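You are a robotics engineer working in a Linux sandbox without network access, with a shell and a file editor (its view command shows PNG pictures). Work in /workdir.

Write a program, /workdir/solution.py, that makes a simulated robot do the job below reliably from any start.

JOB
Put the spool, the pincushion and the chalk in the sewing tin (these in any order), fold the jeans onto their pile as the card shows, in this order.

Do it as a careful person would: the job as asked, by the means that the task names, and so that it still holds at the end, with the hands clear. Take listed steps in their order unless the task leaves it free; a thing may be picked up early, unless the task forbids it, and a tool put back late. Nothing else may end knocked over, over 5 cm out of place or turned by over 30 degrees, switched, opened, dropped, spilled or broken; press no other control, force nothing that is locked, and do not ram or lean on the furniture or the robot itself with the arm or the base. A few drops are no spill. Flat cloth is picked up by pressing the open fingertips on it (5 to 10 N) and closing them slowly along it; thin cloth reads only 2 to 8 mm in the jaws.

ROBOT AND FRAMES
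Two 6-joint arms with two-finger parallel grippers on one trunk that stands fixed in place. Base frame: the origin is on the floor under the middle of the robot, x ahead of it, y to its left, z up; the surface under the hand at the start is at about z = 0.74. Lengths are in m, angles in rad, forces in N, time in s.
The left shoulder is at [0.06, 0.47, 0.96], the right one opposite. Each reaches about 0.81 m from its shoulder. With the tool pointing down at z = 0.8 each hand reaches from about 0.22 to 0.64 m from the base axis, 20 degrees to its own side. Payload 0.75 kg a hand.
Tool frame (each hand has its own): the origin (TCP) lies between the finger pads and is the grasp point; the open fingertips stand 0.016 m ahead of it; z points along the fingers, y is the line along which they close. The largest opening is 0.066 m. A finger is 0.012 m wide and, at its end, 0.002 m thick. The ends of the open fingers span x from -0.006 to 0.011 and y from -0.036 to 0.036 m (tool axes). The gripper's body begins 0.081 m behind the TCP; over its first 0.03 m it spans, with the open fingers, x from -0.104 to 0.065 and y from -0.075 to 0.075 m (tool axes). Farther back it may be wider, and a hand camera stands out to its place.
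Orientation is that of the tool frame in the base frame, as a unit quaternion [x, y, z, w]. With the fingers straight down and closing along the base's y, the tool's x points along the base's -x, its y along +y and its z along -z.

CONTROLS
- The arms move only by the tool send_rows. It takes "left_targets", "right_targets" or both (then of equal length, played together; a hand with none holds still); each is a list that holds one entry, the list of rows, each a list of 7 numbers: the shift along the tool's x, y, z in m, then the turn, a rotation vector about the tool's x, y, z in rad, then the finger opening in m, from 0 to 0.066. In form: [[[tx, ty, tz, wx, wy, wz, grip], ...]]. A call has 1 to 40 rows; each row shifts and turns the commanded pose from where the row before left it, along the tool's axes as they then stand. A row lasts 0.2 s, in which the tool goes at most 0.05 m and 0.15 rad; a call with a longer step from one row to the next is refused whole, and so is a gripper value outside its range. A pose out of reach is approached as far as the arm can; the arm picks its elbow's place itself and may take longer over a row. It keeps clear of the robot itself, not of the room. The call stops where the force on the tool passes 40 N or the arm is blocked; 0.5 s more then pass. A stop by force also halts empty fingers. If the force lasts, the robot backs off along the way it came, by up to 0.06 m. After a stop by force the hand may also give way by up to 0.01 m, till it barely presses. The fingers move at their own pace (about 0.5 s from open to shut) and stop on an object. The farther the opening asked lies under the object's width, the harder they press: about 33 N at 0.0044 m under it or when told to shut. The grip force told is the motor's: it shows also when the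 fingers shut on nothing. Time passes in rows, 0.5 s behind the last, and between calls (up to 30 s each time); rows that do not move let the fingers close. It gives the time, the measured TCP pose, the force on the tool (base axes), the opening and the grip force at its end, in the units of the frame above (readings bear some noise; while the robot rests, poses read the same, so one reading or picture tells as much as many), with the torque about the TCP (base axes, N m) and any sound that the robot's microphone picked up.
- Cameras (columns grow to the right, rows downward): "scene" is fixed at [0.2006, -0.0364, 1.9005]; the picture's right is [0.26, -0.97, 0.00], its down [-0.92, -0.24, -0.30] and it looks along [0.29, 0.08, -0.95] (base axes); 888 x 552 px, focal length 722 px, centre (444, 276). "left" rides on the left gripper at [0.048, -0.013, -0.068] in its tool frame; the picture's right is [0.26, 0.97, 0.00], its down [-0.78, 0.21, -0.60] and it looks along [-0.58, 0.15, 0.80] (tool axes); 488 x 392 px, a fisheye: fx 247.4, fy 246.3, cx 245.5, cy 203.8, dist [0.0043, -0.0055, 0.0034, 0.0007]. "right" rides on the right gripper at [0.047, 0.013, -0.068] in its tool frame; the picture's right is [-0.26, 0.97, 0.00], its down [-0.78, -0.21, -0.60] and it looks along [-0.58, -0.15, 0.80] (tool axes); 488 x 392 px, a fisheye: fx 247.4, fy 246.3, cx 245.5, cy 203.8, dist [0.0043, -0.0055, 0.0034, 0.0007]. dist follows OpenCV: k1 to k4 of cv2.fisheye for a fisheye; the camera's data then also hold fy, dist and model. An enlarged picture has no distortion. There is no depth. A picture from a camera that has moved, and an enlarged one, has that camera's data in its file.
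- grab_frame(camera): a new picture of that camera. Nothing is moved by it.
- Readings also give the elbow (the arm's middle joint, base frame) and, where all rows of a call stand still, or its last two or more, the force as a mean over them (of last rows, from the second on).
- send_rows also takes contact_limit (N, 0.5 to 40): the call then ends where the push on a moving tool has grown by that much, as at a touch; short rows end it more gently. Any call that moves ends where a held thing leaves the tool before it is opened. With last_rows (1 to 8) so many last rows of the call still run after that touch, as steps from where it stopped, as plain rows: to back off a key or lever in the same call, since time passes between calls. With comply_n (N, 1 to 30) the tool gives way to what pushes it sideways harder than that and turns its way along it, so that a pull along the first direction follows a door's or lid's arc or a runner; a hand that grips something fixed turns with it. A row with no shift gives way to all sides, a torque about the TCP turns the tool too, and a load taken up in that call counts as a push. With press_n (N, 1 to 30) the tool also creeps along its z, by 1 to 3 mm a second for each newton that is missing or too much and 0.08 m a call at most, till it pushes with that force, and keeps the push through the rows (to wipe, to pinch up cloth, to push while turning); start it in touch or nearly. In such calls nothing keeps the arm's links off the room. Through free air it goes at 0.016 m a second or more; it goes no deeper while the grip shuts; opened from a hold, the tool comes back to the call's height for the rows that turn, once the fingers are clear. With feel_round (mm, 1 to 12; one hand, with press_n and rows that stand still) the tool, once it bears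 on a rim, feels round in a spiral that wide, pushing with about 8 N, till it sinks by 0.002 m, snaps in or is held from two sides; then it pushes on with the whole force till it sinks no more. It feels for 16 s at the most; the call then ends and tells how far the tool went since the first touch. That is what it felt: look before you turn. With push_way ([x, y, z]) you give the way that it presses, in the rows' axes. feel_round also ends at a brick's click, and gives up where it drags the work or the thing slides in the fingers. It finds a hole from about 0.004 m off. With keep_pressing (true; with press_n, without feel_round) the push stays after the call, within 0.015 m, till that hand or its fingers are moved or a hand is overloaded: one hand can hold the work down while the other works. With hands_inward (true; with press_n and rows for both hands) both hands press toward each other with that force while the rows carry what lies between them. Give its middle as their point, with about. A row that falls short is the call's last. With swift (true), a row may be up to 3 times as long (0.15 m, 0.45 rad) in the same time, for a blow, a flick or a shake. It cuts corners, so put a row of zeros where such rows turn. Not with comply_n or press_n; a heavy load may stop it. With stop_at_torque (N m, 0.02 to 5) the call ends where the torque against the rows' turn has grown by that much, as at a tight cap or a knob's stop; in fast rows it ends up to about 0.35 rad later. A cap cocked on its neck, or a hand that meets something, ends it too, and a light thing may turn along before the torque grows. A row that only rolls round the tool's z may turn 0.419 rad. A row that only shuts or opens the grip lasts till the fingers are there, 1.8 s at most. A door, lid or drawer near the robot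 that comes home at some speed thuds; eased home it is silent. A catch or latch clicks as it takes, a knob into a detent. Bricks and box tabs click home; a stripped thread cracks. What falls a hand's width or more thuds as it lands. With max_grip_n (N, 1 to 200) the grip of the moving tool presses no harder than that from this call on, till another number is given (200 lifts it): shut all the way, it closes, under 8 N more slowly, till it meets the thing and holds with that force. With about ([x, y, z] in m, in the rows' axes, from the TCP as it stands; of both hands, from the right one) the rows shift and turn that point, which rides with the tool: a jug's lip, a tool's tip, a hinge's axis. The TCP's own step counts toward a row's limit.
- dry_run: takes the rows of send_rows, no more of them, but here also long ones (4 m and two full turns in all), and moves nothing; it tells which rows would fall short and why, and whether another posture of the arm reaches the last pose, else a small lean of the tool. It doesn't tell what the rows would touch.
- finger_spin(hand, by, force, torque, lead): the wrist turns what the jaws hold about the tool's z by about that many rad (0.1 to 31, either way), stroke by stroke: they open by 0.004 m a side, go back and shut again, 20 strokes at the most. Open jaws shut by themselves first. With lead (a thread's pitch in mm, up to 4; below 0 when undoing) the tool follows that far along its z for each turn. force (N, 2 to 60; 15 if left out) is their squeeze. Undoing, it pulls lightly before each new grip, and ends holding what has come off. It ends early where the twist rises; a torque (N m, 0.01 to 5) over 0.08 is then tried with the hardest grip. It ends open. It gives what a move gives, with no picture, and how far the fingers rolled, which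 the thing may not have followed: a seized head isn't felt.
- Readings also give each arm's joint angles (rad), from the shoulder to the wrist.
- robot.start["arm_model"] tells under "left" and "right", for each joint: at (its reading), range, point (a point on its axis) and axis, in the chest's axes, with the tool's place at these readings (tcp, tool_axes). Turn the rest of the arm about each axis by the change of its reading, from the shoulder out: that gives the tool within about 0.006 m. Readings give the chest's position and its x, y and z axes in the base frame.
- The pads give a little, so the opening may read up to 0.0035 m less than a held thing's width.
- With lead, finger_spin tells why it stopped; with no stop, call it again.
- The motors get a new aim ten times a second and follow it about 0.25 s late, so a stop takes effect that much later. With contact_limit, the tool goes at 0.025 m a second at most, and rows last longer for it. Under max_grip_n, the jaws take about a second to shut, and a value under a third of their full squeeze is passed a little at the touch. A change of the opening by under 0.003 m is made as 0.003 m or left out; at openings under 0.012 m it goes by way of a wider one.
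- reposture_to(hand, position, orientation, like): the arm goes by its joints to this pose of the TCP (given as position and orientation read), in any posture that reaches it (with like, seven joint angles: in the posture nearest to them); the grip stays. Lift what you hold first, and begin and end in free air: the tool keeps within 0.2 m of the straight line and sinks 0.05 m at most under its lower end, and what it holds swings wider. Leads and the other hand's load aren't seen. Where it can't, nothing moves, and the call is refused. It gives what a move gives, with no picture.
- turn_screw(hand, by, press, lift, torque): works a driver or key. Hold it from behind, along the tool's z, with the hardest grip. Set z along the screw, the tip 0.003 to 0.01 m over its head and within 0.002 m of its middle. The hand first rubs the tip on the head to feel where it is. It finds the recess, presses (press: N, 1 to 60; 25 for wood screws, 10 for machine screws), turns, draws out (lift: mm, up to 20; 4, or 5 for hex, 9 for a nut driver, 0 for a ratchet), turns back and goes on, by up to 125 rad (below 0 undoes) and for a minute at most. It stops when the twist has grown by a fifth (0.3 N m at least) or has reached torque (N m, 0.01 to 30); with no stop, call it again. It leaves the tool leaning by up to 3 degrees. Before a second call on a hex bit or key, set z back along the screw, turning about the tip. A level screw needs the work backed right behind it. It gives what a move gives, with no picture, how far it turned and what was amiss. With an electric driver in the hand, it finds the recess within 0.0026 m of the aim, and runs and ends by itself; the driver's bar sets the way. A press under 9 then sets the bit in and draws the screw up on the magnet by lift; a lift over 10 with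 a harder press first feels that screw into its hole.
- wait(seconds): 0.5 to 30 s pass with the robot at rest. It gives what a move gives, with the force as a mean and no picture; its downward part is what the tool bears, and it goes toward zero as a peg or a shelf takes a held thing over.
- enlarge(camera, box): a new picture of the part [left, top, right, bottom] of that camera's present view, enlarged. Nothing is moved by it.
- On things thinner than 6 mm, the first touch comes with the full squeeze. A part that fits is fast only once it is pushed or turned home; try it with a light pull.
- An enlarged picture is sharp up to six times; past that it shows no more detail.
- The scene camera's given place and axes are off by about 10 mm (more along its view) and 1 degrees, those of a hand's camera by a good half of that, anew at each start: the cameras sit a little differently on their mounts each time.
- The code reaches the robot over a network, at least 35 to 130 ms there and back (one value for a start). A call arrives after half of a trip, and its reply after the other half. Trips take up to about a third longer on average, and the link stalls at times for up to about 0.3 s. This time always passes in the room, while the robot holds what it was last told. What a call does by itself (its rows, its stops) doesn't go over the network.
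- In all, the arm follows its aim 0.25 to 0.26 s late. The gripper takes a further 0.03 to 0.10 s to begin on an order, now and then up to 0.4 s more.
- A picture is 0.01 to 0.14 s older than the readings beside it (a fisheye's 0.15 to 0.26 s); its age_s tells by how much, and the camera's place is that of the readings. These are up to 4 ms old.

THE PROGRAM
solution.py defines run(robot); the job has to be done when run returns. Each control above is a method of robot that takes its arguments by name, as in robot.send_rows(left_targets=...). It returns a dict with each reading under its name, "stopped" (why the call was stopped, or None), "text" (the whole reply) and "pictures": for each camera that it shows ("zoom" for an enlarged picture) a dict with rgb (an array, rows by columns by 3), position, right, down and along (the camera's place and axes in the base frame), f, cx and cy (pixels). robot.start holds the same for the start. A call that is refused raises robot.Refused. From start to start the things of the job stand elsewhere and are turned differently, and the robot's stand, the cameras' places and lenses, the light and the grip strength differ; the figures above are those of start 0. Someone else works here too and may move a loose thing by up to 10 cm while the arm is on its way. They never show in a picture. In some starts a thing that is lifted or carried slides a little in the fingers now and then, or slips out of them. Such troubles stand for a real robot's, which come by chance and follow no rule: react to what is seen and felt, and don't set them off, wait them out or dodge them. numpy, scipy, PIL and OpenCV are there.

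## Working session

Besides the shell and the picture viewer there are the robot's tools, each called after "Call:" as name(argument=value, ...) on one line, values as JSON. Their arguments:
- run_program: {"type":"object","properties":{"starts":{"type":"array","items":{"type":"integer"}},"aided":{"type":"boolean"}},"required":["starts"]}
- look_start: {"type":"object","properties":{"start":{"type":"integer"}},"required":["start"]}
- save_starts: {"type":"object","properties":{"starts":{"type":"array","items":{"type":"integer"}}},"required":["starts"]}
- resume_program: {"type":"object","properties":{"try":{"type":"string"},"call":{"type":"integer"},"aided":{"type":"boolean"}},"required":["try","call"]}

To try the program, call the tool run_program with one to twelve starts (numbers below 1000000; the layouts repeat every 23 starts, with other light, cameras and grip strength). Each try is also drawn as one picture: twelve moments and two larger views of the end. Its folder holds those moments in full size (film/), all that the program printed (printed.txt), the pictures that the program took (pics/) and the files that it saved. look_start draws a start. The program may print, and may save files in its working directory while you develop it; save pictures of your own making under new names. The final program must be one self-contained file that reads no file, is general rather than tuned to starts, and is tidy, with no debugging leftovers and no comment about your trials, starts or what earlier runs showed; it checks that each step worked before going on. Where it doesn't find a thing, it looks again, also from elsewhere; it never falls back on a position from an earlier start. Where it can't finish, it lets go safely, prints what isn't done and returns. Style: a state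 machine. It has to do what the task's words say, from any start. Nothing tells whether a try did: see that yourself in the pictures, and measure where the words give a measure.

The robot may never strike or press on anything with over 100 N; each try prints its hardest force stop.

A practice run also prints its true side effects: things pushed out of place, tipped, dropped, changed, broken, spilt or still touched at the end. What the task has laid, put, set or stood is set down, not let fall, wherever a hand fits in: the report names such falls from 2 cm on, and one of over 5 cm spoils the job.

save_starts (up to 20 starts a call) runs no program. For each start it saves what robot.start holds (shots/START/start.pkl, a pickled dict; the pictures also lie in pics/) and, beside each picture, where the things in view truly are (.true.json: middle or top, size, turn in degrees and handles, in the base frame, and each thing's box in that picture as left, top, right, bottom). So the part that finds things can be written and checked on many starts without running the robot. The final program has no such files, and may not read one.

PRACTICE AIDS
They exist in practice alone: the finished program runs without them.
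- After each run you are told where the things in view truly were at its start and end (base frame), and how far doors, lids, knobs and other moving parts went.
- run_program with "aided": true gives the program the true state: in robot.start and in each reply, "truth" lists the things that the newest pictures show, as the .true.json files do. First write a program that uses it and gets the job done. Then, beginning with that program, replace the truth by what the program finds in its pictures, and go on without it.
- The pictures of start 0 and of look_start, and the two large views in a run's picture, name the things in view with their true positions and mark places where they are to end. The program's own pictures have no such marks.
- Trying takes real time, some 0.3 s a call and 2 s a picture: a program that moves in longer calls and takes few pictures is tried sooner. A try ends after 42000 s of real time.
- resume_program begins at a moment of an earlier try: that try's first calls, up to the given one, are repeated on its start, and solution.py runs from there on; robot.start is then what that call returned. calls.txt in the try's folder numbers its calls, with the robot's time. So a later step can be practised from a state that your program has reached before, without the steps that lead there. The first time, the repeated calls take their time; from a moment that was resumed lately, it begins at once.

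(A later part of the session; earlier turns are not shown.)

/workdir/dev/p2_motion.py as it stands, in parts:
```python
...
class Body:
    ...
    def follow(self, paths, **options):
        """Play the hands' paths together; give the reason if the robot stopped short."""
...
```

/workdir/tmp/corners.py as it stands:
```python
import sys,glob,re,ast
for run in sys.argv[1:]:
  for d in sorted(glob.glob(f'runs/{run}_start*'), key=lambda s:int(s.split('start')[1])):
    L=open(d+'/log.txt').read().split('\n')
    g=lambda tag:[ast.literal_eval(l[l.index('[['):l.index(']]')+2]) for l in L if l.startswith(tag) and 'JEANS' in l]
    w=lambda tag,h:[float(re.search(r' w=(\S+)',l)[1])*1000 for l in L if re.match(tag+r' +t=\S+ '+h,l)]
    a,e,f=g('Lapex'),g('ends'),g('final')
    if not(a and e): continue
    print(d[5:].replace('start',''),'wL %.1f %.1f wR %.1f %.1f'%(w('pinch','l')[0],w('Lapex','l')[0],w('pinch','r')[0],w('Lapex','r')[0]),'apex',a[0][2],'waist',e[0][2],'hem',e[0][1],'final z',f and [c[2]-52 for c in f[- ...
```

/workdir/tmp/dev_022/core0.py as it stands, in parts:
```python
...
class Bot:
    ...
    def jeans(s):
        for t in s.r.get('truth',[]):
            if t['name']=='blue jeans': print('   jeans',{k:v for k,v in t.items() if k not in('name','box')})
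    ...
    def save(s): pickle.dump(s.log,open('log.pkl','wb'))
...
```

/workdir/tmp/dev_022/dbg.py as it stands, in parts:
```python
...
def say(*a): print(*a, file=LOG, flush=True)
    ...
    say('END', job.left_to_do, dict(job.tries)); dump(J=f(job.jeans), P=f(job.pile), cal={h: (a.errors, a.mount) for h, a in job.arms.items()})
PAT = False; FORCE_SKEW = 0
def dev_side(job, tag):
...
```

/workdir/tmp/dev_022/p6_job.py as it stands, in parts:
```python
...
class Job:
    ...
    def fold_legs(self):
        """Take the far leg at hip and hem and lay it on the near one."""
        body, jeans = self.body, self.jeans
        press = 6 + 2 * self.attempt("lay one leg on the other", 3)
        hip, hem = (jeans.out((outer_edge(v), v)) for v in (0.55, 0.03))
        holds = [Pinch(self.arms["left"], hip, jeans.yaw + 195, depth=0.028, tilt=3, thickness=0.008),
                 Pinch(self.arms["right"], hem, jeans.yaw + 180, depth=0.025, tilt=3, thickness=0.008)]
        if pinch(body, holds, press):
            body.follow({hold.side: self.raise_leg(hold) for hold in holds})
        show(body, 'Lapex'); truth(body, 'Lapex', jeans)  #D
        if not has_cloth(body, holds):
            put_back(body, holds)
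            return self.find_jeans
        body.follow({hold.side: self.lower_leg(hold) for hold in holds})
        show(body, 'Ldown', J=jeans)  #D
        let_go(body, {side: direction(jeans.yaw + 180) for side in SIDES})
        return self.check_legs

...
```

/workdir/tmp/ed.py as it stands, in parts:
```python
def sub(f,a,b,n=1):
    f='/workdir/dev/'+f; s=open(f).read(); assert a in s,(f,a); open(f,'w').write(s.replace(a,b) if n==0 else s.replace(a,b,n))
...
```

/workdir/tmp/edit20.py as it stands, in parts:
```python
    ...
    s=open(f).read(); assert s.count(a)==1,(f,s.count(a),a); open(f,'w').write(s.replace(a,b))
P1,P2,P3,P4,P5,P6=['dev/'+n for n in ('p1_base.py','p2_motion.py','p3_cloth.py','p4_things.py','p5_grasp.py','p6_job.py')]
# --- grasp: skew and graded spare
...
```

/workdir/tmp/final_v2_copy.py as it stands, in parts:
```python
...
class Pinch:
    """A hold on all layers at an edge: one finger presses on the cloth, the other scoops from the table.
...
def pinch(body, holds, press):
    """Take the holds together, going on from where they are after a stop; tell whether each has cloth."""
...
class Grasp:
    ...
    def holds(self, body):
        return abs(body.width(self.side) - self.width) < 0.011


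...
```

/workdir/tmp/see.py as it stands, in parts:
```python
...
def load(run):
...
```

```bash
cd /workdir; for n in 0 1 2 3 4 5; do echo "V$n:"; for s in 0 1 2 3 5 7 9 12 13 17 19 21; do grep "^RES $n " runs/027_start$s/log.txt | awk -v s=$s '{printf "[s%s #%s %s>%s g%d h%s]  ", s,$3,$4,$5,$6,$7}'; done; echo; done
```

```text
V0:
[s0 #0 3.8>4.2 g6 h8]  [s1 #5 2.3>2.3 g32 h4]  [s2 #4 4.0>2.8 g6 h9]  [s3 #3 6.0>2.4 g33 h-5]  [s5 #2 2.5>2.5 g32 h4]  [s7 #1 3.9>3.0 g4 h7]  [s9 #0 3.7>3.1 g7 h6]  [s12 #1 6.6>2.5 g26 h5]  [s13 #2 2.7>2.5 g19 h1]  [s17 #3 4.6>2.4 g29 h-5]  [s19 #4 2.6>2.3 g32 h5]  [s21 #5 6.3>2.5 g33 h-8]  
V1:
[s0 #1 3.8>3.0 g4 h13]  [s1 #0 2.6>2.3 g32 h6]  [s2 #5 3.4>2.5 g30 h-2]  [s3 #4 2.4>2.4 g32 h7]  [s5 #3 5.1>2.5 g33 h6]  [s7 #2 2.5>2.5 g31 h0]  [s9 #5 2.4>2.4 g33 h-5]  [s12 #0 7.3>2.4 g26 h3]  [s13 #1 2.3>2.3 g31 h-7]  [s17 #2 2.7>2.4 g29 h-9]  [s19 #3 5.0>2.6 g33 h-1]  [s21 #4 2.4>2.4 g33 h8]  
V2:
[s0 #2 3.4>3.4 g32 h5]  [s1 #1 2.6>2.3 g33 h12]  [s2 #0 6.8>3.4 g31 h11]  [s3 #5 2.6>2.4 g30 h9]  [s5 #4 8.0>2.5 g28 h8]  [s7 #3 6.9>2.5 g30 h12]  [s9 #4 6.5>2.4 g33 h3]  [s12 #5 2.5>2.5 g25 h4]  [s13 #0 3.4>3.4 g25 h11]  [s17 #1 2.7>2.7 g27 h10]  [s19 #2 6.9>2.6 g33 h7]  [s21 #3 2.5>2.5 g31 h7]  
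V3:
[s0 #3 3.4>3.4 g30 h14]  [s1 #2 2.6>2.6 g30 h6]  [s2 #1 3.4>3.4 g30 h5]  [s3 #0 5.6>2.4 g32 h9]  [s5 #5 2.5>2.5 g30 h9]  [s7 #4 2.5>2.5 g28 h15]  [s9 #3 8.8>2.7 g20 h-17]  [s12 #4 2.7>2.6 g19 h-2]  [s13 #5 2.7>2.5 g20 h-10]  [s17 #0 2.7>2.7 g14 h5]  [s19 #1 2.6>2.6 g28 h0]  [s21 #2 2.7>2.7 g32 h-4]  
V4:
[s0 #4 0.0>0.0 g25 h-73]  [s1 #3 3.2>0.0 g25 h-55]  [s2 #2 0.0>0.0 g24 h-81]  [s3 #1 0.0>0.0 g25 h-77]  [s5 #0 2.8>2.8 g12 h2]  [s7 #5 3.9>2.3 g30 h0]  [s9 #2 2.4>2.4 g11 h-34]  [s12 #3 2.4>2.4 g26 h-1]  [s13 #4 3.1>2.5 g9 h-23]  [s17 #5 2.4>2.4 g30 h-45]  [s19 #0 2.3>2.3 g33 h3]  [s21 #1 3.8>2.8 g4 h-3]  
V5:
[s0 #5 4.9>2.7 g32 h-6]  [s1 #4 4.3>2.6 g33 h4]  [s2 #3 3.7>2.2 g31 h3]  [s3 #2 2.2>2.2 g32 h-8]  [s5 #1 3.9>3.0 g6 h3]  [s7 #0 5.3>2.3 g30 h2]  [s9 #1 5.1>2.4 g33 h5]  [s12 #2 4.6>2.4 g26 h6]  [s13 #3 2.5>2.3 g30 h-1]  [s17 #4 2.7>2.4 g29 h4]  [s19 #5 4.6>3.3 g3 h-4]  [s21 #0 3.2>3.2 g32 h11]  
```

```bash
cd /workdir && python3 - <<'E'
import pickle
from PIL import Image, ImageDraw
ims=[]
for n,S in ((0,(0,7,9,3,17,21)),(2,(2,13,1,5,7,19)),(3,(3,17,0,2,1,7))):
    for s in S:
        P,_=pickle.load(open(f'runs/027_start{s}/pics.pkl','rb')); d=dict(P)[f'hold{n}']
        r=[l.split()[3:7] for l in open(f'runs/027_start{s}/log.txt') if l.startswith(f'RES {n} ')][0]
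        im=Image.fromarray(d['rgb'][0:230,130:390]).resize((312,276)); ImageDraw.Draw(im).text((3,3),f'V{n} s{s} {r}',fill=(255,0,0)); ims.append(im)
out=Image.new('RGB',(312*6,276*3))
for k,i in enumerate(ims): out.paste(i,(k%6*312,k//6*276))
out.save('tmp/t.png')
E
```

```text
(no output)
```

View /workdir/tmp/t.png

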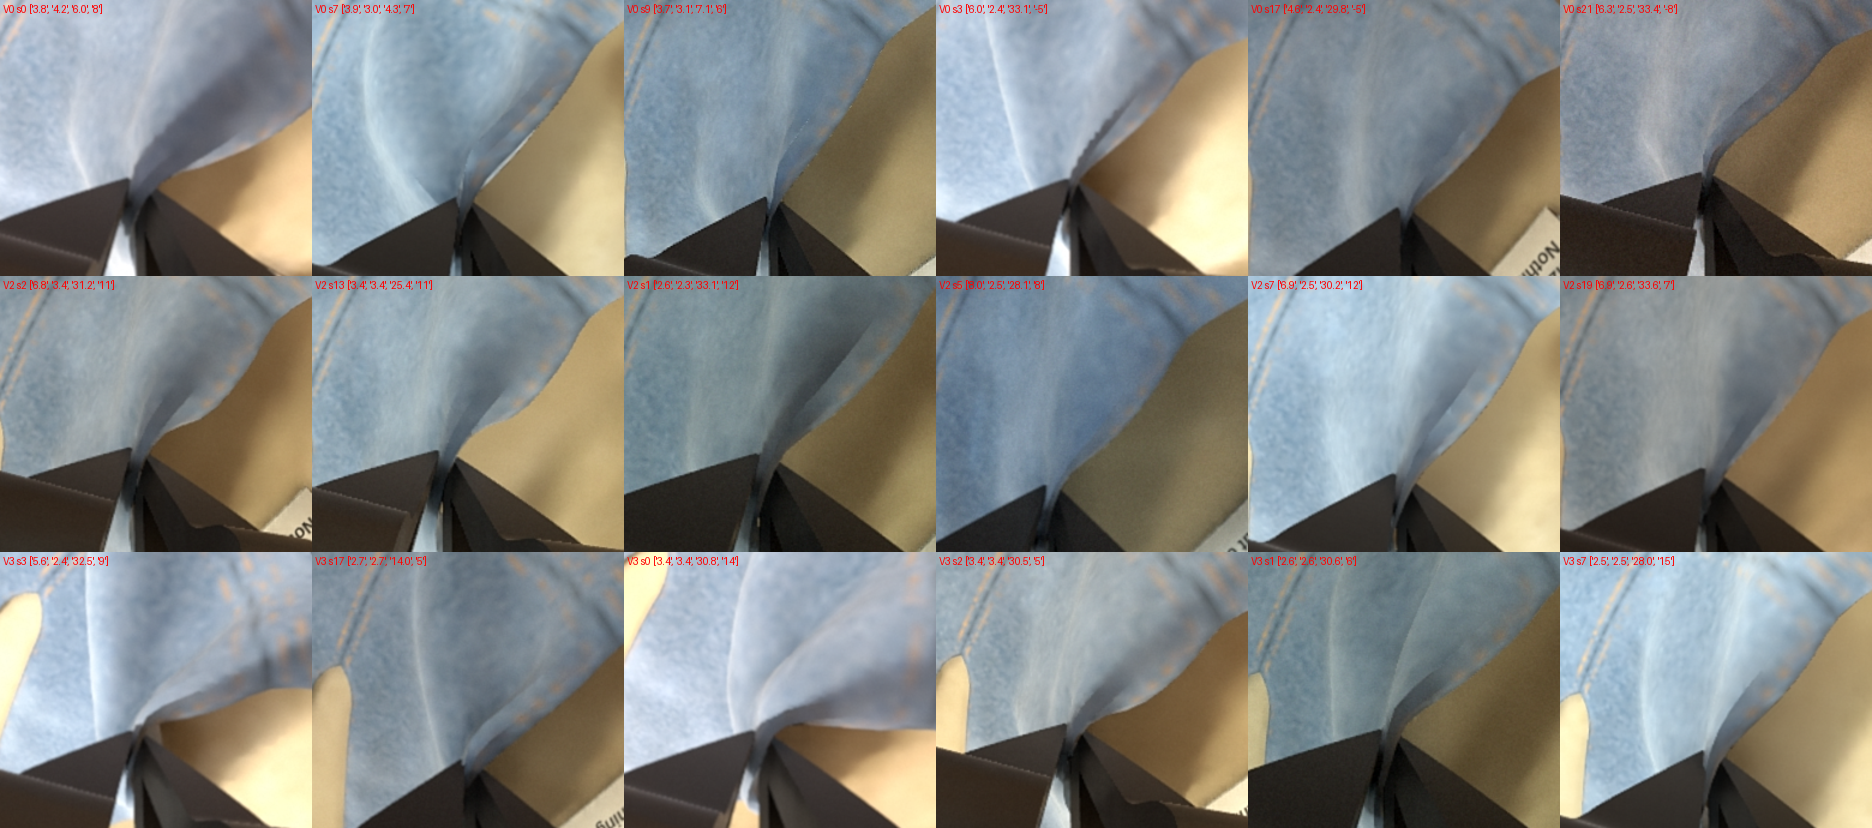

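```bash
cd /workdir && python3 - <<'E'
import sys; sys.path.insert(0,'tmp')
from ed import *
sub('p6_job.py','''        if pinch(body, holds, press):
            body.follow({hold.side: self.raise_leg''','''        if HIP: holds[0] = hip_variant(self, hip)  #D
        if pinch(body, holds, press):
            body.follow({hold.side: self.raise_leg''')
sub('dbg.py','PAT = False;','''def hip_variant(job, hip):
    depth, tilt = HIP[int(abs(job.body.robot.start['pictures']['scene']['position'][0]) * 1e4 + .5) % len(HIP)]
    for t in range(tilt, 0, -3):
        try: h = Pinch(job.arms['left'], hip, job.jeans.yaw + 195, depth, t, 0.008)
        except Failed: continue
        if abs(h.twist) <= 16: break
    say('HIPVAR', depth, t, h.twist); return h
HIP = None
PAT = False;''')
E
python3 build.py dev 'HIP=[(0.036,3),(0.036,12)]' && python3 tmp/mock.py 0 2>&1 | tail -5
```

```text
Done: the things are in the tin, the jeans within 0 mm of the pile.
0 time 108 ok
```

Call:
run_program(starts=[201,203,209,112,113,114,115,116,117,118,119,120], aided=true)

```text
start 201: the program ran to its end; ended at 260 s after 259 calls; force stops 0; side effects: none; picture: runs/028_start201/film.png
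truly, at the start (base frame, m): spool middle [0.57, 0.444, 0.76], turned 84.0 degrees; sewing tin top [0.38, 0.42, 0.744], turned -90.0 degrees; pincushion middle [0.658, -0.428, 0.757], turned -5.0 degrees; chalk middle [0.571, 0.372, 0.75], turned -139.0 degrees; blue jeans middle [0.444, 0.011, 0.744], its own corners (two of the hem, then the upper outer ends) [[0.264, -0.313, 0.749], [0.639, -0.304, 0.749], [0.564, 0.338, 0.748], [0.313, 0.332, 0.751]], the middle of its top edge [0.437, 0.336, 0.742], 100% lying open; sewing tin middle [0.38, 0.42, 0.757], turned -90.0 degrees; folding card middle [0.75, 0.041, 0.873], turned -84.0 degrees
truly, at the end (base frame, m): spool middle [0.44, 0.419, 0.764], turned 82.0 degrees; pincushion middle [0.334, 0.419, 0.761], turned 71.0 degrees; chalk middle [0.397, 0.42, 0.754], turned 179.0 degrees; blue jeans middle [0.41, -0.493, 0.806], its own corners (two of the hem, then the upper outer ends) [[0.364, -0.541, 0.821], [0.339, -0.541, 0.815], [0.52, -0.507, 0.819], [0.506, -0.526, 0.825]], the middle of its top edge [0.517, -0.408, 0.821], 24% lying open; folded jeans middle [0.405, -0.49, 0.779], turned -86.0 degrees; sewing tin middle [0.381, 0.42, 0.757], turned -90.0 degrees; folded jeans middle [0.396, -0.48, 0.753], turned -89.0 degrees
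Done: the things are in the tin, the jeans within 2 mm of the pile.

start 203: the program ran to its end; ended at 257 s after 202 calls; force stops 0; side effects: none; picture: runs/028_start203/film.png
truly, at the start (base frame, m): spool middle [0.59, 0.405, 0.76], turned -88.0 degrees; sewing tin top [0.43, 0.47, 0.744], turned -90.0 degrees; pincushion middle [0.625, -0.382, 0.757], turned -45.0 degrees; chalk middle [0.549, 0.575, 0.75], turned 96.0 degrees; blue jeans middle [0.442, 0.051, 0.744], its own corners (two of the hem, then the upper outer ends) [[0.268, -0.276, 0.749], [0.643, -0.26, 0.749], [0.556, 0.38, 0.748], [0.305, 0.369, 0.751]], the middle of its top edge [0.429, 0.376, 0.742], 100% lying open; folded jeans middle [0.407, -0.451, 0.779], turned -96.0 degrees; folded jeans middle [0.404, -0.446, 0.753], turned -99.0 degrees; sewing tin middle [0.43, 0.47, 0.757], turned -90.0 degrees
truly, at the end (base frame, m): spool middle [0.59, 0.405, 0.76], turned -88.0 degrees; sewing tin top [0.43, 0.47, 0.744], turned -90.0 degrees; pincushion middle [0.625, -0.382, 0.757], turned -45.0 degrees; chalk middle [0.549, 0.575, 0.75], turned 96.0 degrees; blue jeans middle [0.442, 0.051, 0.744], its own corners (two of the hem, then the upper outer ends) [[0.268, -0.276, 0.749], [0.643, -0.26, 0.749], [0.556, 0.38, 0.748], [0.305, 0.369, 0.751]], the middle of its top edge [0.429, 0.376, 0.742], 100% lying open; folded jeans middle [0.407, -0.451, 0.779], turned -96.0 degrees; folded jeans middle [0.404, -0.446, 0.753], turned -99.0 degrees; sewing tin middle [0.43, 0.47, 0.757], turned -90.0 degrees
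Stopped: could not take hold of the chalk. Not done: spool, chalk, pincushion, jeans.

start 209: the program ran to its end; ended at 302 s after 267 calls; force stops 0; side effects: none; picture: runs/028_start209/film.png
truly, at the start (base frame, m): spool middle [0.599, 0.504, 0.76], turned -101.0 degrees; sewing tin top [0.38, 0.42, 0.744], turned -90.0 degrees; pincushion middle [0.686, -0.435, 0.757], turned -50.0 degrees; chalk middle [0.707, 0.311, 0.75], turned -4.0 degrees; blue jeans middle [0.42, -0.003, 0.744], its own corners (two of the hem, then the upper outer ends) [[0.232, -0.323, 0.749], [0.608, -0.323, 0.749], [0.547, 0.321, 0.748], [0.296, 0.321, 0.751]], the middle of its top edge [0.42, 0.322, 0.742], 100% lying open; sewing tin middle [0.38, 0.42, 0.757], turned -90.0 degrees; folded jeans middle [0.383, -0.462, 0.779], turned -88.0 degrees; folded jeans middle [0.377, -0.453, 0.753], turned -91.0 degrees
truly, at the end (base frame, m): spool middle [0.45, 0.423, 0.764], turned -100.0 degrees; sewing tin top [0.385, 0.426, 0.744], turned -90.0 degrees; pincushion middle [0.336, 0.426, 0.761], turned 44.0 degrees; chalk middle [0.408, 0.423, 0.754], turned -1.0 degrees; blue jeans middle [0.386, -0.467, 0.806], its own corners (two of the hem, then the upper outer ends) [[0.342, -0.494, 0.82], [0.302, -0.527, 0.811], [0.501, -0.488, 0.822], [0.483, -0.487, 0.834]], the middle of its top edge [0.494, -0.375, 0.81], 23% lying open; folded jeans middle [0.383, -0.462, 0.779], turned -88.0 degrees; folded jeans middle [0.377, -0.453, 0.753], turned -91.0 degrees; sewing tin middle [0.385, 0.426, 0.757], turned -90.0 degrees
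Done: the things are in the tin, the jeans within 2 mm of the pile.

start 112: the program ran to its end; ended at 264 s after 213 calls; force stops 0; side effects: none; picture: runs/028_start112/film.png
truly, at the start (base frame, m): spool middle [0.65, 0.4, 0.76], turned -61.0 degrees; sewing tin top [0.43, 0.37, 0.744], turned -90.0 degrees; pincushion middle [0.662, -0.43, 0.757], turned 62.0 degrees; chalk middle [0.573, 0.491, 0.75], turned -94.0 degrees; blue jeans middle [0.452, -0.028, 0.744], its own corners (two of the hem, then the upper outer ends) [[0.269, -0.35, 0.749], [0.644, -0.345, 0.749], [0.575, 0.298, 0.748], [0.324, 0.294, 0.751]], the middle of its top edge [0.448, 0.297, 0.742], 100% lying open; folded jeans middle [0.423, -0.502, 0.779], turned -78.0 degrees; folded jeans middle [0.413, -0.499, 0.753], turned -81.0 degrees; sewing tin middle [0.43, 0.37, 0.757], turned -90.0 degrees
truly, at the end (base frame, m): spool middle [0.437, 0.368, 0.764], turned -55.0 degrees; sewing tin top [0.43, 0.37, 0.744], turned -90.0 degrees; pincushion middle [0.386, 0.367, 0.761], turned 135.0 degrees; chalk middle [0.484, 0.367, 0.754], turned -180.0 degrees; blue jeans middle [0.424, -0.501, 0.805], its own corners (two of the hem, then the upper outer ends) [[0.377, -0.58, 0.814], [0.359, -0.589, 0.802], [0.535, -0.494, 0.819], [0.523, -0.517, 0.825]], the middle of its top edge [0.519, -0.399, 0.821], 25% lying open; folded jeans middle [0.423, -0.502, 0.779], turned -78.0 degrees; folded jeans middle [0.413, -0.499, 0.753], turned -81.0 degrees; sewing tin middle [0.43, 0.37, 0.757], turned -90.0 degrees
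Done: the things are in the tin, the jeans within 7 mm of the pile.

start 113: the program ran to its end; ended at 254 s after 206 calls; force stops 0; side effects: none; picture: runs/028_start113/film.png
truly, at the start (base frame, m): spool middle [0.576, 0.436, 0.76], turned 135.0 degrees; sewing tin top [0.43, 0.47, 0.744], turned -90.0 degrees; pincushion middle [0.653, -0.475, 0.757], turned -27.0 degrees; chalk middle [0.728, 0.518, 0.75], turned 100.0 degrees; blue jeans middle [0.446, 0.044, 0.744], its own corners (two of the hem, then the upper outer ends) [[0.243, -0.266, 0.749], [0.618, -0.284, 0.749], [0.589, 0.362, 0.748], [0.338, 0.374, 0.751]], the middle of its top edge [0.462, 0.369, 0.742], 100% lying open; sewing tin middle [0.43, 0.47, 0.757], turned -90.0 degrees
truly, at the end (base frame, m): spool middle [0.495, 0.47, 0.764], turned 137.0 degrees; sewing tin top [0.43, 0.47, 0.744], turned -90.0 degrees; pincushion middle [0.398, 0.47, 0.761], turned 73.0 degrees; chalk middle [0.462, 0.47, 0.754], turned 91.0 degrees; blue jeans middle [0.384, -0.405, 0.806], its own corners (two of the hem, then the upper outer ends) [[0.336, -0.431, 0.82], [0.3, -0.441, 0.811], [0.498, -0.428, 0.817], [0.484, -0.449, 0.823]], the middle of its top edge [0.501, -0.332, 0.82], 24% lying open; folded jeans middle [0.382, -0.4, 0.779], turned -95.0 degrees; folded jeans middle [0.378, -0.395, 0.753], turned -98.0 degrees; sewing tin middle [0.43, 0.47, 0.757], turned -90.0 degrees
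Done: the things are in the tin, the jeans within 7 mm of the pile.

start 114: the program ran to its end; ended at 256 s after 204 calls; force stops 0; side effects: none; picture: runs/028_start114/film.png
truly, at the start (base frame, m): spool middle [0.641, 0.384, 0.76], turned -30.0 degrees; sewing tin top [0.43, 0.37, 0.744], turned -90.0 degrees; pincushion middle [0.738, -0.461, 0.757], turned -136.0 degrees; chalk middle [0.646, 0.476, 0.75], turned -114.0 degrees; blue jeans middle [0.443, -0.046, 0.744], its own corners (two of the hem, then the upper outer ends) [[0.242, -0.358, 0.749], [0.617, -0.373, 0.749], [0.583, 0.273, 0.748], [0.332, 0.283, 0.751]], the middle of its top edge [0.456, 0.279, 0.742], 100% lying open; sewing tin middle [0.43, 0.37, 0.757], turned -90.0 degrees
truly, at the end (base frame, m): spool middle [0.438, 0.372, 0.764], turned -23.0 degrees; sewing tin top [0.429, 0.374, 0.744], turned -91.0 degrees; pincushion middle [0.381, 0.373, 0.761], turned -57.0 degrees; chalk middle [0.483, 0.371, 0.754], turned 178.0 degrees; blue jeans middle [0.445, -0.533, 0.806], its own corners (two of the hem, then the upper outer ends) [[0.409, -0.6, 0.816], [0.389, -0.615, 0.809], [0.559, -0.507, 0.824], [0.543, -0.51, 0.832]], the middle of its top edge [0.504, -0.404, 0.807], 23% lying open; folded jeans middle [0.437, -0.531, 0.779], turned -63.0 degrees; sewing tin middle [0.429, 0.374, 0.757], turned -91.0 degrees; folded jeans middle [0.427, -0.53, 0.753], turned -66.0 degrees
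Done: the things are in the tin, the jeans within 4 mm of the pile.

start 115: the program ran to its end; ended at 275 s after 209 calls; force stops 0; side effects: none; picture: runs/028_start115/film.png
truly, at the start (base frame, m): spool middle [0.655, 0.392, 0.76], turned 26.0 degrees; sewing tin top [0.43, 0.42, 0.744], turned -90.0 degrees; pincushion middle [0.732, -0.371, 0.757], turned -79.0 degrees; chalk middle [0.565, 0.421, 0.75], turned -58.0 degrees; blue jeans middle [0.47, -0.003, 0.744], its own corners (two of the hem, then the upper outer ends) [[0.282, -0.322, 0.749], [0.658, -0.322, 0.749], [0.597, 0.322, 0.748], [0.346, 0.321, 0.751]], the middle of its top edge [0.47, 0.322, 0.742], 100% lying open; folded jeans middle [0.408, -0.479, 0.779], turned -98.0 degrees; sewing tin middle [0.43, 0.42, 0.757], turned -90.0 degrees; folded jeans middle [0.404, -0.476, 0.753], turned -100.0 degrees
truly, at the end (base frame, m): spool middle [0.438, 0.418, 0.764], turned 33.0 degrees; sewing tin top [0.43, 0.42, 0.744], turned -90.0 degrees; pincushion middle [0.382, 0.422, 0.761], turned -9.0 degrees; chalk middle [0.481, 0.419, 0.754], turned 1.0 degrees; blue jeans middle [0.405, -0.489, 0.806], its own corners (two of the hem, then the upper outer ends) [[0.349, -0.525, 0.819], [0.316, -0.53, 0.809], [0.511, -0.519, 0.818], [0.498, -0.536, 0.825]], the middle of its top edge [0.522, -0.419, 0.819], 23% lying open; folded jeans middle [0.408, -0.479, 0.779], turned -98.0 degrees; folded jeans middle [0.404, -0.476, 0.753], turned -100.0 degrees; sewing tin middle [0.43, 0.42, 0.757], turned -90.0 degrees
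Done: the things are in the tin, the jeans within 7 mm of the pile.

start 116: the program ran to its end; ended at 260 s after 207 calls; force stops 0; side effects: none; picture: runs/028_start116/film.png
truly, at the start (base frame, m): spool middle [0.608, 0.542, 0.76], turned -22.0 degrees; sewing tin top [0.38, 0.42, 0.744], turned -90.0 degrees; pincushion middle [0.679, -0.387, 0.757], turned -131.0 degrees; chalk middle [0.628, 0.327, 0.75], turned -100.0 degrees; blue jeans middle [0.4, 0.003, 0.744], its own corners (two of the hem, then the upper outer ends) [[0.234, -0.328, 0.749], [0.609, -0.303, 0.749], [0.506, 0.335, 0.748], [0.255, 0.318, 0.751]], the middle of its top edge [0.379, 0.327, 0.742], 100% lying open; sewing tin middle [0.38, 0.42, 0.757], turned -90.0 degrees
truly, at the end (base frame, m): spool middle [0.438, 0.418, 0.764], turned -30.0 degrees; sewing tin top [0.38, 0.42, 0.744], turned -90.0 degrees; pincushion middle [0.329, 0.419, 0.761], turned -50.0 degrees; chalk middle [0.387, 0.42, 0.754], turned 0.0 degrees; blue jeans middle [0.413, -0.477, 0.806], its own corners (two of the hem, then the upper outer ends) [[0.342, -0.504, 0.817], [0.322, -0.509, 0.809], [0.516, -0.517, 0.818], [0.497, -0.53, 0.827]], the middle of its top edge [0.537, -0.423, 0.822], 24% lying open; folded jeans middle [0.418, -0.477, 0.779], turned -108.0 degrees; sewing tin middle [0.38, 0.42, 0.757], turned -90.0 degrees; folded jeans middle [0.416, -0.472, 0.753], turned -111.0 degrees
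Done: the things are in the tin, the jeans within 4 mm of the pile.

start 117: the program ran to its end; ended at 255 s after 210 calls; force stops 0; side effects: none; picture: runs/028_start117/film.png
truly, at the start (base frame, m): spool middle [0.599, 0.504, 0.76], turned -101.0 degrees; sewing tin top [0.38, 0.42, 0.744], turned -90.0 degrees; pincushion middle [0.686, -0.435, 0.757], turned -50.0 degrees; chalk middle [0.707, 0.311, 0.75], turned -4.0 degrees; blue jeans middle [0.42, -0.003, 0.744], its own corners (two of the hem, then the upper outer ends) [[0.232, -0.323, 0.749], [0.608, -0.323, 0.749], [0.547, 0.321, 0.748], [0.296, 0.321, 0.751]], the middle of its top edge [0.42, 0.322, 0.742], 100% lying open; sewing tin middle [0.38, 0.42, 0.757], turned -90.0 degrees
truly, at the end (base frame, m): spool middle [0.44, 0.42, 0.764], turned -103.0 degrees; sewing tin top [0.381, 0.421, 0.744], turned -90.0 degrees; pincushion middle [0.334, 0.421, 0.761], turned 53.0 degrees; chalk middle [0.396, 0.423, 0.754], turned -1.0 degrees; blue jeans middle [0.383, -0.465, 0.805], its own corners (two of the hem, then the upper outer ends) [[0.329, -0.542, 0.812], [0.308, -0.534, 0.803], [0.497, -0.467, 0.818], [0.484, -0.498, 0.821]], the middle of its top edge [0.49, -0.38, 0.822], 25% lying open; folded jeans middle [0.383, -0.462, 0.779], turned -88.0 degrees; sewing tin middle [0.381, 0.421, 0.757], turned -90.0 degrees; folded jeans middle [0.377, -0.453, 0.753], turned -91.0 degrees
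Done: the things are in the tin, the jeans within 4 mm of the pile.

start 118: the program ran to its end; ended at 262 s after 210 calls; force stops 0; side effects: none; picture: runs/028_start118/film.png
truly, at the start (base frame, m): spool middle [0.697, 0.389, 0.76], turned -179.0 degrees; sewing tin top [0.43, 0.42, 0.744], turned -90.0 degrees; pincushion middle [0.632, -0.401, 0.757], turned -120.0 degrees; chalk middle [0.608, 0.535, 0.75], turned 17.0 degrees; blue jeans middle [0.47, -0.003, 0.744], its own corners (two of the hem, then the upper outer ends) [[0.282, -0.323, 0.749], [0.658, -0.323, 0.749], [0.597, 0.321, 0.748], [0.346, 0.321, 0.751]], the middle of its top edge [0.47, 0.322, 0.742], 100% lying open; sewing tin middle [0.43, 0.42, 0.757], turned -90.0 degrees
truly, at the end (base frame, m): spool middle [0.44, 0.419, 0.764], turned -171.0 degrees; sewing tin top [0.43, 0.421, 0.744], turned -90.0 degrees; pincushion middle [0.384, 0.422, 0.761], turned -50.0 degrees; chalk middle [0.483, 0.419, 0.754], turned -1.0 degrees; blue jeans middle [0.411, -0.448, 0.806], its own corners (two of the hem, then the upper outer ends) [[0.36, -0.505, 0.818], [0.335, -0.528, 0.811], [0.527, -0.451, 0.815], [0.515, -0.468, 0.823]], the middle of its top edge [0.519, -0.35, 0.817], 24% lying open; folded jeans middle [0.412, -0.443, 0.779], turned -82.0 degrees; folded jeans middle [0.402, -0.437, 0.753], turned -84.0 degrees; sewing tin middle [0.43, 0.421, 0.757], turned -90.0 degrees
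Done: the things are in the tin, the jeans within 4 mm of the pile.

start 119: the program ran to its end; ended at 173 s after 153 calls; force stops 0; side effects: none; picture: runs/028_start119/film.png
truly, at the start (base frame, m): spool middle [0.655, 0.477, 0.76], turned 40.0 degrees; sewing tin top [0.43, 0.37, 0.744], turned -90.0 degrees; pincushion middle [0.642, -0.464, 0.757], turned 20.0 degrees; chalk middle [0.621, 0.296, 0.75], turned -97.0 degrees; blue jeans middle [0.469, -0.036, 0.744], its own corners (two of the hem, then the upper outer ends) [[0.271, -0.349, 0.749], [0.646, -0.361, 0.749], [0.603, 0.284, 0.747], [0.356, 0.292, 0.751]], the middle of its top edge [0.479, 0.289, 0.742], 100% lying open; folded jeans middle [0.436, -0.511, 0.779], turned -101.0 degrees; folded jeans middle [0.433, -0.508, 0.753], turned -104.0 degrees; sewing tin middle [0.43, 0.37, 0.757], turned -90.0 degrees
truly, at the end (base frame, m): spool middle [0.462, 0.371, 0.764], turned 40.0 degrees; sewing tin top [0.434, 0.373, 0.744], turned -91.0 degrees; pincushion middle [0.403, 0.372, 0.761], turned 105.0 degrees; chalk middle [0.498, 0.37, 0.754], turned -87.0 degrees; blue jeans middle [0.458, -0.01, 0.746], its own corners (two of the hem, then the upper outer ends) [[0.27, -0.348, 0.749], [0.698, -0.277, 0.749], [0.489, 0.316, 0.79], [0.355, 0.292, 0.751]], the middle of its top edge [0.478, 0.29, 0.742], 92% lying open; folded jeans middle [0.436, -0.511, 0.779], turned -101.0 degrees; folded jeans middle [0.433, -0.508, 0.753], turned -104.0 degrees; sewing tin middle [0.434, 0.373, 0.757], turned -91.0 degrees
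Stopped: could not find the jeans spread out. Not done: jeans.

start 120: the program ran to its end; ended at 269 s after 206 calls; force stops 0; side effects: none; picture: runs/028_start120/film.png
truly, at the start (base frame, m): spool middle [0.558, 0.435, 0.76], turned -76.0 degrees; sewing tin top [0.43, 0.47, 0.744], turned -90.0 degrees; pincushion middle [0.716, -0.302, 0.757], turned 96.0 degrees; chalk middle [0.651, 0.449, 0.75], turned 43.0 degrees; blue jeans middle [0.443, 0.038, 0.744], its own corners (two of the hem, then the upper outer ends) [[0.253, -0.28, 0.749], [0.628, -0.283, 0.749], [0.573, 0.361, 0.748], [0.321, 0.363, 0.751]], the middle of its top edge [0.445, 0.363, 0.742], 100% lying open; sewing tin middle [0.43, 0.47, 0.757], turned -90.0 degrees; folded jeans middle [0.398, -0.424, 0.779], turned -80.0 degrees; folded jeans middle [0.388, -0.42, 0.753], turned -82.0 degrees
truly, at the end (base frame, m): spool middle [0.494, 0.468, 0.764], turned -73.0 degrees; sewing tin top [0.43, 0.471, 0.744], turned -91.0 degrees; pincushion middle [0.386, 0.47, 0.761], turned -178.0 degrees; chalk middle [0.452, 0.471, 0.754], turned -1.0 degrees; blue jeans middle [0.405, -0.428, 0.806], its own corners (two of the hem, then the upper outer ends) [[0.345, -0.479, 0.816], [0.331, -0.489, 0.808], [0.52, -0.427, 0.819], [0.505, -0.439, 0.83]], the middle of its top edge [0.499, -0.324, 0.817], 23% lying open; folded jeans middle [0.398, -0.424, 0.779], turned -80.0 degrees; folded jeans middle [0.388, -0.42, 0.753], turned -82.0 degrees; sewing tin middle [0.43, 0.471, 0.757], turned -91.0 degrees
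Done: the things are in the tin, the jeans within 4 mm of the pile.
```

```bash
cd /workdir; head -40 runs/028_start203/log.txt | cut -c1-190; echo ....; grep -A30 "== find_jeans" runs/028_start119/log.txt | head -42 | cut -c1-190
```

```text
== calibrate None t=0
calibrated 0.7353951890034365 [ 0.4563 -0.2701] 2.3504572156650974
start     JEANS [[-188, 2, 9], [187, 2, 9], [126, 646, 8], [-125, 645, 11], [-1, 647, 2], [-1, 321, 4]] top 0.759 open 1.0
   pile [ 0.4036 -0.4499] -6.6 [0.2338 0.1729] ('true', array([ 0.0035, -0.0007]), 0.6)
   saw tin [0.43  0.468] yaw -0 g 0.740 fit 0.98 shape 0 err [ 0. -2.] dyaw -0 true z 0.757 tilt 0
   saw spool [0.593 0.403] yaw 0 g 0.740 fit 0.86 shape 0 err [ 3. -2.] dyaw 88 true z 0.76 tilt 0
   saw chalk [0.557 0.578] yaw 80 g 0.740 fit 0.73 shape 0 err [8. 3.] dyaw -16 true z 0.75 tilt 0
   saw pincushion [ 0.626 -0.385] yaw 0 g 0.740 fit 0.84 shape 0 err [ 1. -3.] dyaw 45 true z 0.757 tilt 0
== check_tin None t=29
   saw tin [0.43  0.467] yaw -0 g 0.740 fit 0.97 shape 0 err [ 0. -3.] dyaw -0 true z 0.757 tilt 0
   saw spool [0.594 0.402] yaw 0 g 0.740 fit 0.87 shape 0 err [ 4. -3.] dyaw 88 true z 0.76 tilt 0
   saw chalk [0.552 0.575] yaw 88 g 0.740 fit 0.81 shape 0 err [ 3. -0.] dyaw -8 true z 0.75 tilt 0
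   no pincushion
== choose_thing None t=31
== approach_thing chalk t=31
hover     t=35.1/50 l [0.5493 0.5425 0.8162] z=[-0.01 -0.   -1.  ] F=[-10.0, -1.4, 1.1] w=0.066 g=0.1
   saw chalk [0.551 0.574] yaw 97 g 0.740 fit 0.92 shape 0 err [ 2. -1.] dyaw 1 true z 0.75 tilt 0
== take_thing chalk t=35
down      t=38.8/53 l [0.5491 0.5743 0.744 ] z=[-0.01 -0.   -1.  ] F=[2.8, -0.1, 1.5] w=0.066 g=0.1
   aim [0.551 0.574 0.744] yaw 97 lean 0 width 0.032 blocked False
settled   t=38.8/53 l [0.5491 0.5743 0.744 ] z=[-0.01 -0.   -1.  ] F=[2.8, -0.1, 1.5] w=0.066 g=0.1
== approach_thing chalk t=46
hover     t=47.5/62 l [0.5518 0.5412 0.815 ] z=[-0.01  0.   -1.  ] F=[2.8, 0.4, -4.5] w=0.066 g=0.0
   saw chalk [0.55  0.575] yaw 98 g 0.740 fit 0.92 shape 0 err [1. 0.] dyaw 2 true z 0.75 tilt 0
== take_thing chalk t=48
down      t=52.0/66 l [0.5469 0.5733 0.7402] z=[-0.01 -0.   -1.  ] F=[2.3, -0.4, 2.9] w=0.066 g=0.1
   aim [0.5499 0.575  0.744 ] yaw 98 lean 0 width 0.032 blocked False
settled   t=54.0/68 l [0.5501 0.5742 0.7429] z=[-0. -0. -1.] F=[10.3, 2.3, -4.1] w=0.066 g=0.0
== approach_thing chalk t=62
hover     t=62.7/76 l [0.5524 0.5426 0.8263] z=[-0.01 -0.   -1.  ] F=[7.8, 0.8, -2.9] w=0.066 g=0.0
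   saw chalk [0.551 0.574] yaw 97 g 0.740 fit 0.93 shape 0 err [ 2. -1.] dyaw 1 true z 0.75 tilt 0
== take_thing chalk t=63
down      t=67.3/80 l [0.5498 0.5738 0.7452] z=[-0.  0. -1.] F=[2.5, 1.3, 3.0] w=0.066 g=0.1
   aim [0.5508 0.5742 0.744 ] yaw 97 lean 0 width 0.032 blocked False
settled   t=67.3/80 l [0.5498 0.5738 0.7452] z=[-0.  0. -1.] F=[2.5, 1.3, 3.0] w=0.066 g=0.1
== approach_thing chalk t=75
hover     t=75.9/89 l [0.5558 0.5401 0.8271] z=[-0.01  0.   -1.  ] F=[-0.7, -1.0, -4.9] w=0.066 g=0.0
   saw chalk [0.551 0.574] yaw 97 g 0.740 fit 0.92 shape 0 err [ 2. -1.] dyaw 1 true z 0.75 tilt 0
== take_thing chalk t=76
down      t=79.5/92 l [0.5505 0.5767 0.744 ] z=[ 0.01 -0.   -1.  ] F=[2.2, 0.3, 2.2] w=0.066 g=0.0
....
== find_jeans pincushion t=146
   spread [0.0559 0.0384] 15.4 0.58
== find_jeans pincushion t=151
   spread [0.0002 0.0007] 0.0 0.57
== find_jeans pincushion t=155
   spread [-0.      0.0012] -0.0 0.58
== find_jeans pincushion t=160
   spread [0.0004 0.0008] 0.1 0.59
== find_jeans pincushion t=164
   spread [0.0009 0.0014] 0.1 0.59
== find_jeans pincushion t=169
FAILED Traceback (most recent call last):
  File "solution.py", line 1809, in run
    job.run()
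    ~~~~~~~^^
  File "solution.py", line 1198, in run
    state = state()
  File "solution.py", line 1501, in find_jeans
    height = 0.26 + 0.02 * self.attempt("find the jeans spread out", 5)
                           ~~~~~~~~~~~~^^^^^^^^^^^^^^^^^^^^^^^^^^^^^^^^
  File "solution.py", line 1204, in attempt
    raise Failed(f"could not {step}")
<run_path>.Failed: could not find the jeans spread out

END ['jeans'] {'find the spread jeans': 1, 'get all three things into the tin': 4, 'take hold of the chalk': 1, 'bring the chalk over the tin': 1, 'put the chalk in the tin': 1, 'take hold o
```

```bash
cd /workdir && grep HIPVAR runs/028_start*/log.txt | sed 's/runs.028_start//; s/.log.txt:HIPVAR//' | tr '\n' ';'; echo; python3 tmp/corners.py 028; sed -n 60,100p dev/p6_job.py; sed -n 128,215p dev/p6_job.py
```

```text
112 0.036 12 8;113 0.036 12 16;114 0.036 3 0;115 0.036 12 16;116 0.036 12 0;117 0.036 12 0;118 0.036 12 8;120 0.036 12 0;201 0.036 12 0;209 0.036 3 0;
028_112 wL 2.9 2.7 wR 3.4 3.4 apex [15, 605, 125] waist [-101, 623, 26] hem [-198, 3, 23] final z [22, 10, 27, 33]
028_113 wL 4.5 2.5 wR 5.0 3.5 apex [-2, 616, 118] waist [-120, 630, 27] hem [-190, 2, 24] final z [28, 19, 25, 31]
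028_114 wL 3.8 3.5 wR 7.0 3.5 apex [22, 622, 126] waist [-134, 638, 22] hem [-195, 2, 25] final z [24, 17, 32, 40]
028_115 wL 2.7 2.6 wR 5.0 5.0 apex [-2, 615, 121] waist [-111, 633, 25] hem [-192, 10, 20] final z [27, 17, 26, 33]
028_116 wL 2.8 2.6 wR 3.5 3.4 apex [22, 618, 117] waist [-104, 632, 29] hem [-184, 0, 29] final z [25, 17, 26, 35]
028_117 wL 8.5 7.6 wR 5.8 2.5 apex [-1, 621, 109] waist [-103, 637, 27] hem [-182, 7, 23] final z [20, 11, 26, 29]
028_118 wL 2.5 2.5 wR 6.1 3.6 apex [29, 608, 126] waist [-109, 633, 28] hem [-200, 9, 20] final z [26, 19, 23, 31]
028_120 wL 8.7 2.6 wR 3.2 3.2 apex [18, 614, 123] waist [-114, 635, 25] hem [-204, 5, 16] final z [24, 16, 27, 38]
028_201 wL 2.7 2.6 wR 3.9 3.4 apex [30, 614, 120] waist [-103, 630, 31] hem [-186, 2, 25] final z [29, 23, 27, 33]
028_209 wL 3.6 3.4 wR 5.2 3.4 apex [28, 628, 125] waist [-128, 644, 23] hem [-197, 9, 23] final z [28, 19, 30, 42]
            grounds.append((rectangle(self.seen["tin"].frame, TIN_INSIDE), TIN_FLOOR))
        return next((z for outline, z in grounds if distance_to(outline, view.onto(pixel, z + height)) < 0), TABLE)

    def sight(self, name, views, farthest=0.6, known=None):
        """Note the best sighting of a thing in these views, and give it; None if they don't show it."""
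        ground_at = (lambda *_: TABLE) if name == "tin" else self.ground_at
        found = [spot(view, name, ground_at, farthest, known) for view in views]
        found = [(s.fit - 0.5 * np.linalg.norm(at_height(s.place, TABLE) - view.place), s)
                 for s, view in zip(found, views) if s]
        if not found:
            say('   no', name)  #D
            return None
        self.seen[name] = max(found, key=lambda pair: pair[0])[1]
        seen_truth(self.body, self.seen[name])  #D
        return self.seen[name]

    def search(self, name):
        """Find a thing that isn't where it was, by turns with the fixed camera and from all round."""
        self.seen.pop(name, None)
        self.withdraw(*SIDES)
        while name not in self.seen:
            earlier = self.attempt(f"find the {name}", 8)
            if earlier % 2 == 0:
                view = self.body.look("scene")
                keep('search', view)  #D
                self.sight(name, [view], farthest=2.0)
            else:
                self.sight(name, sum(self.survey(0.01 * earlier).values(), []))
                self.withdraw(*SIDES)

    def in_tin(self, name):
        if name not in self.seen or "tin" not in self.seen:
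            return False
        return (np.abs(self.seen["tin"].frame.into(self.seen[name].place)) < TIN_INSIDE).all()

    def obstacles(self, but):
        """The outline and the top of all that the hand must keep off."""
        others = [(cv2.convexHull(np.float32(s.outline()))[:, 0], s.ground + s.shape.height)
                  for name, s in self.seen.items() if name != but]
        return others + [(rectangle(self.pile, PILE_HALF), PILE_TOP), (self.jeans.out(SPREAD), TABLE + 0.009)]

    def choose_thing(self):
        """Go on with the thing nearest to the left shoulder."""
        waiting = [name for name in THINGS if name in self.left_to_do]
        for name in waiting:
            if name not in self.seen:
                self.search(name)
        shoulder = self.arms["left"].shoulder[:2]
        self.name = min(waiting, key=lambda name: np.linalg.norm(self.seen[name].place - shoulder))
        return self.check_tin if self.in_tin(self.name) else self.approach_thing

    def handover_place(self):
        """The place on the bare table between the legs that both arms reach best."""
        places = self.jeans.out([(0.0, v) for v in np.arange(0.12, 0.33, 0.02)])
        left, right = (self.arms[side] for side in SIDES)
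        return min(places, key=lambda place: max(lean_needed(left, place) + 6, lean_needed(right, place)))

    def plan_grasp(self):
        side = self.hand_for(self.name)
        least_lean = lean_needed(self.arms[side], self.handover_place()) if side == "right" else 0
        return Grasp(self.arms[side], self.seen[self.name], self.obstacles(but=self.name), least_lean)

    def approach_thing(self):
        """Hover over the thing until a fresh look finds it where the hand is set to take it."""
        body, name = self.body, self.name
        earlier = self.attempt(f"take hold of the {name}", 16)
        grasp = self.plan_grasp()
        side, (tip, axes) = grasp.side, grasp.hover(0.075 + 0.01 * (earlier // 2 % 3))
        other = SIDES[side == "left"]
        if abs(body.pose(other)[0][1]) < 0.3:
            self.withdraw(other)
        if np.linalg.norm(body.pose(side)[0] - tip) > 0.15:
            body.move({side: (staging(self.arms[side], tip), axes, OPEN)}, step=0.044)
        view = body.look_from({side: (tip, axes)})[side]
        keep('hover', view); show(body, 'hover', [side])  #D
        if not self.sight(name, [view]):
            self.search(name)
            return self.choose_thing
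        self.grasp = self.plan_grasp()
        if self.in_tin(name):
            return self.check_tin
        steady = self.grasp.side == side and np.linalg.norm(self.grasp.tip - grasp.tip) < 0.02
        return self.take_thing if steady and abs(self.grasp.yaw - grasp.yaw) < 25 else self.approach_thing

    def take_thing(self):
        """Go down round the thing and shut the fingers; the opening tells whether it is in them."""
        body, grasp, side = self.body, self.grasp, self.grasp.side
        over = grasp.tip + (grasp.thing.shape.height + 0.012) * UP
        body.move({side: (over, grasp.axes, OPEN)}, step=0.025)
        body.settle(side, over, grasp.axes)
        stopped = body.move({side: (grasp.tip, grasp.axes)}, step=0.015)
        blocked = stopped or body.pose(side)[0][2] > grasp.tip[2] + 0.008
        show(body, 'down', [side]); say('   aim', grasp.tip, 'yaw', round(grasp.yaw), 'lean', grasp.lean, 'width', round(grasp.width, 3), 'blocked', blocked)  #D
        if not blocked:
            body.settle(side, grasp.tip, grasp.axes)
            show(body, 'settled', [side]); keep('down', body.look(side))  #D
            if grasp.close(body):
                show(body, 'shut', [side]); seen_truth(body, grasp.thing)  #D
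                return self.stow_thing if side == "left" else self.pass_thing
            body.grip(side, OPEN)
        body.move({side: (at_height(body.pose(side)[0], over[2] + 0.02),)}, step=0.025)
        return self.approach_thing

    def carry(self, place, axes, z=CARRYING):
        """Lift the held thing and bring it over this place; tell whether it is still held."""
        body, side = self.body, self.grasp.side
        start = body.pose(side)[0]
        lift = max(CARRYING, self.grasp.tip[2] + 0.03)
        stops = [(at_height(start, lift),), (staging(self.arms[side], start, lift),),
                 (at_height(place, max(z, lift)), axes)]
        path = body.route(side, stops, step=0.03)
        stopped = body.follow({side: path + path[-1:] * 2})
        show(body, 'carried', [side])  #D
        return not stopped and self.grasp.holds(body)

    def set_down(self, entry, tip, axes, slack):
        """Lower the held thing at `entry`, shift it to `tip` and let go once it rests there.

        Tell whether it did: it is kept if it meets something more than `slack` above its place.
        """
        body, side = self.body, self.grasp.side
        for goal in (entry + 0.05 * UP, entry + 0.012 * UP, tip + 0.012 * UP):
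            if np.linalg.norm(goal - body.pose(side)[0]) > 0.007:
                if body.move({side: (goal, axes)}, step=0.015) or not self.grasp.holds(body):
                    return False
                body.settle(side, at_height(goal, body.pose(side)[0][2]), axes)
            show(body, 'lowered', [side])  #D
        body.follow({side: body.line(side, rows=10)}, press_n=6, push_way=[float(x) for x in -axes[2]])
        show(body, 'touched', [side]); say('   aim', tip); keep('touched', body.look(side)); say('   true', body.robot.known[self.name] if body.robot.known else '')  #D
```

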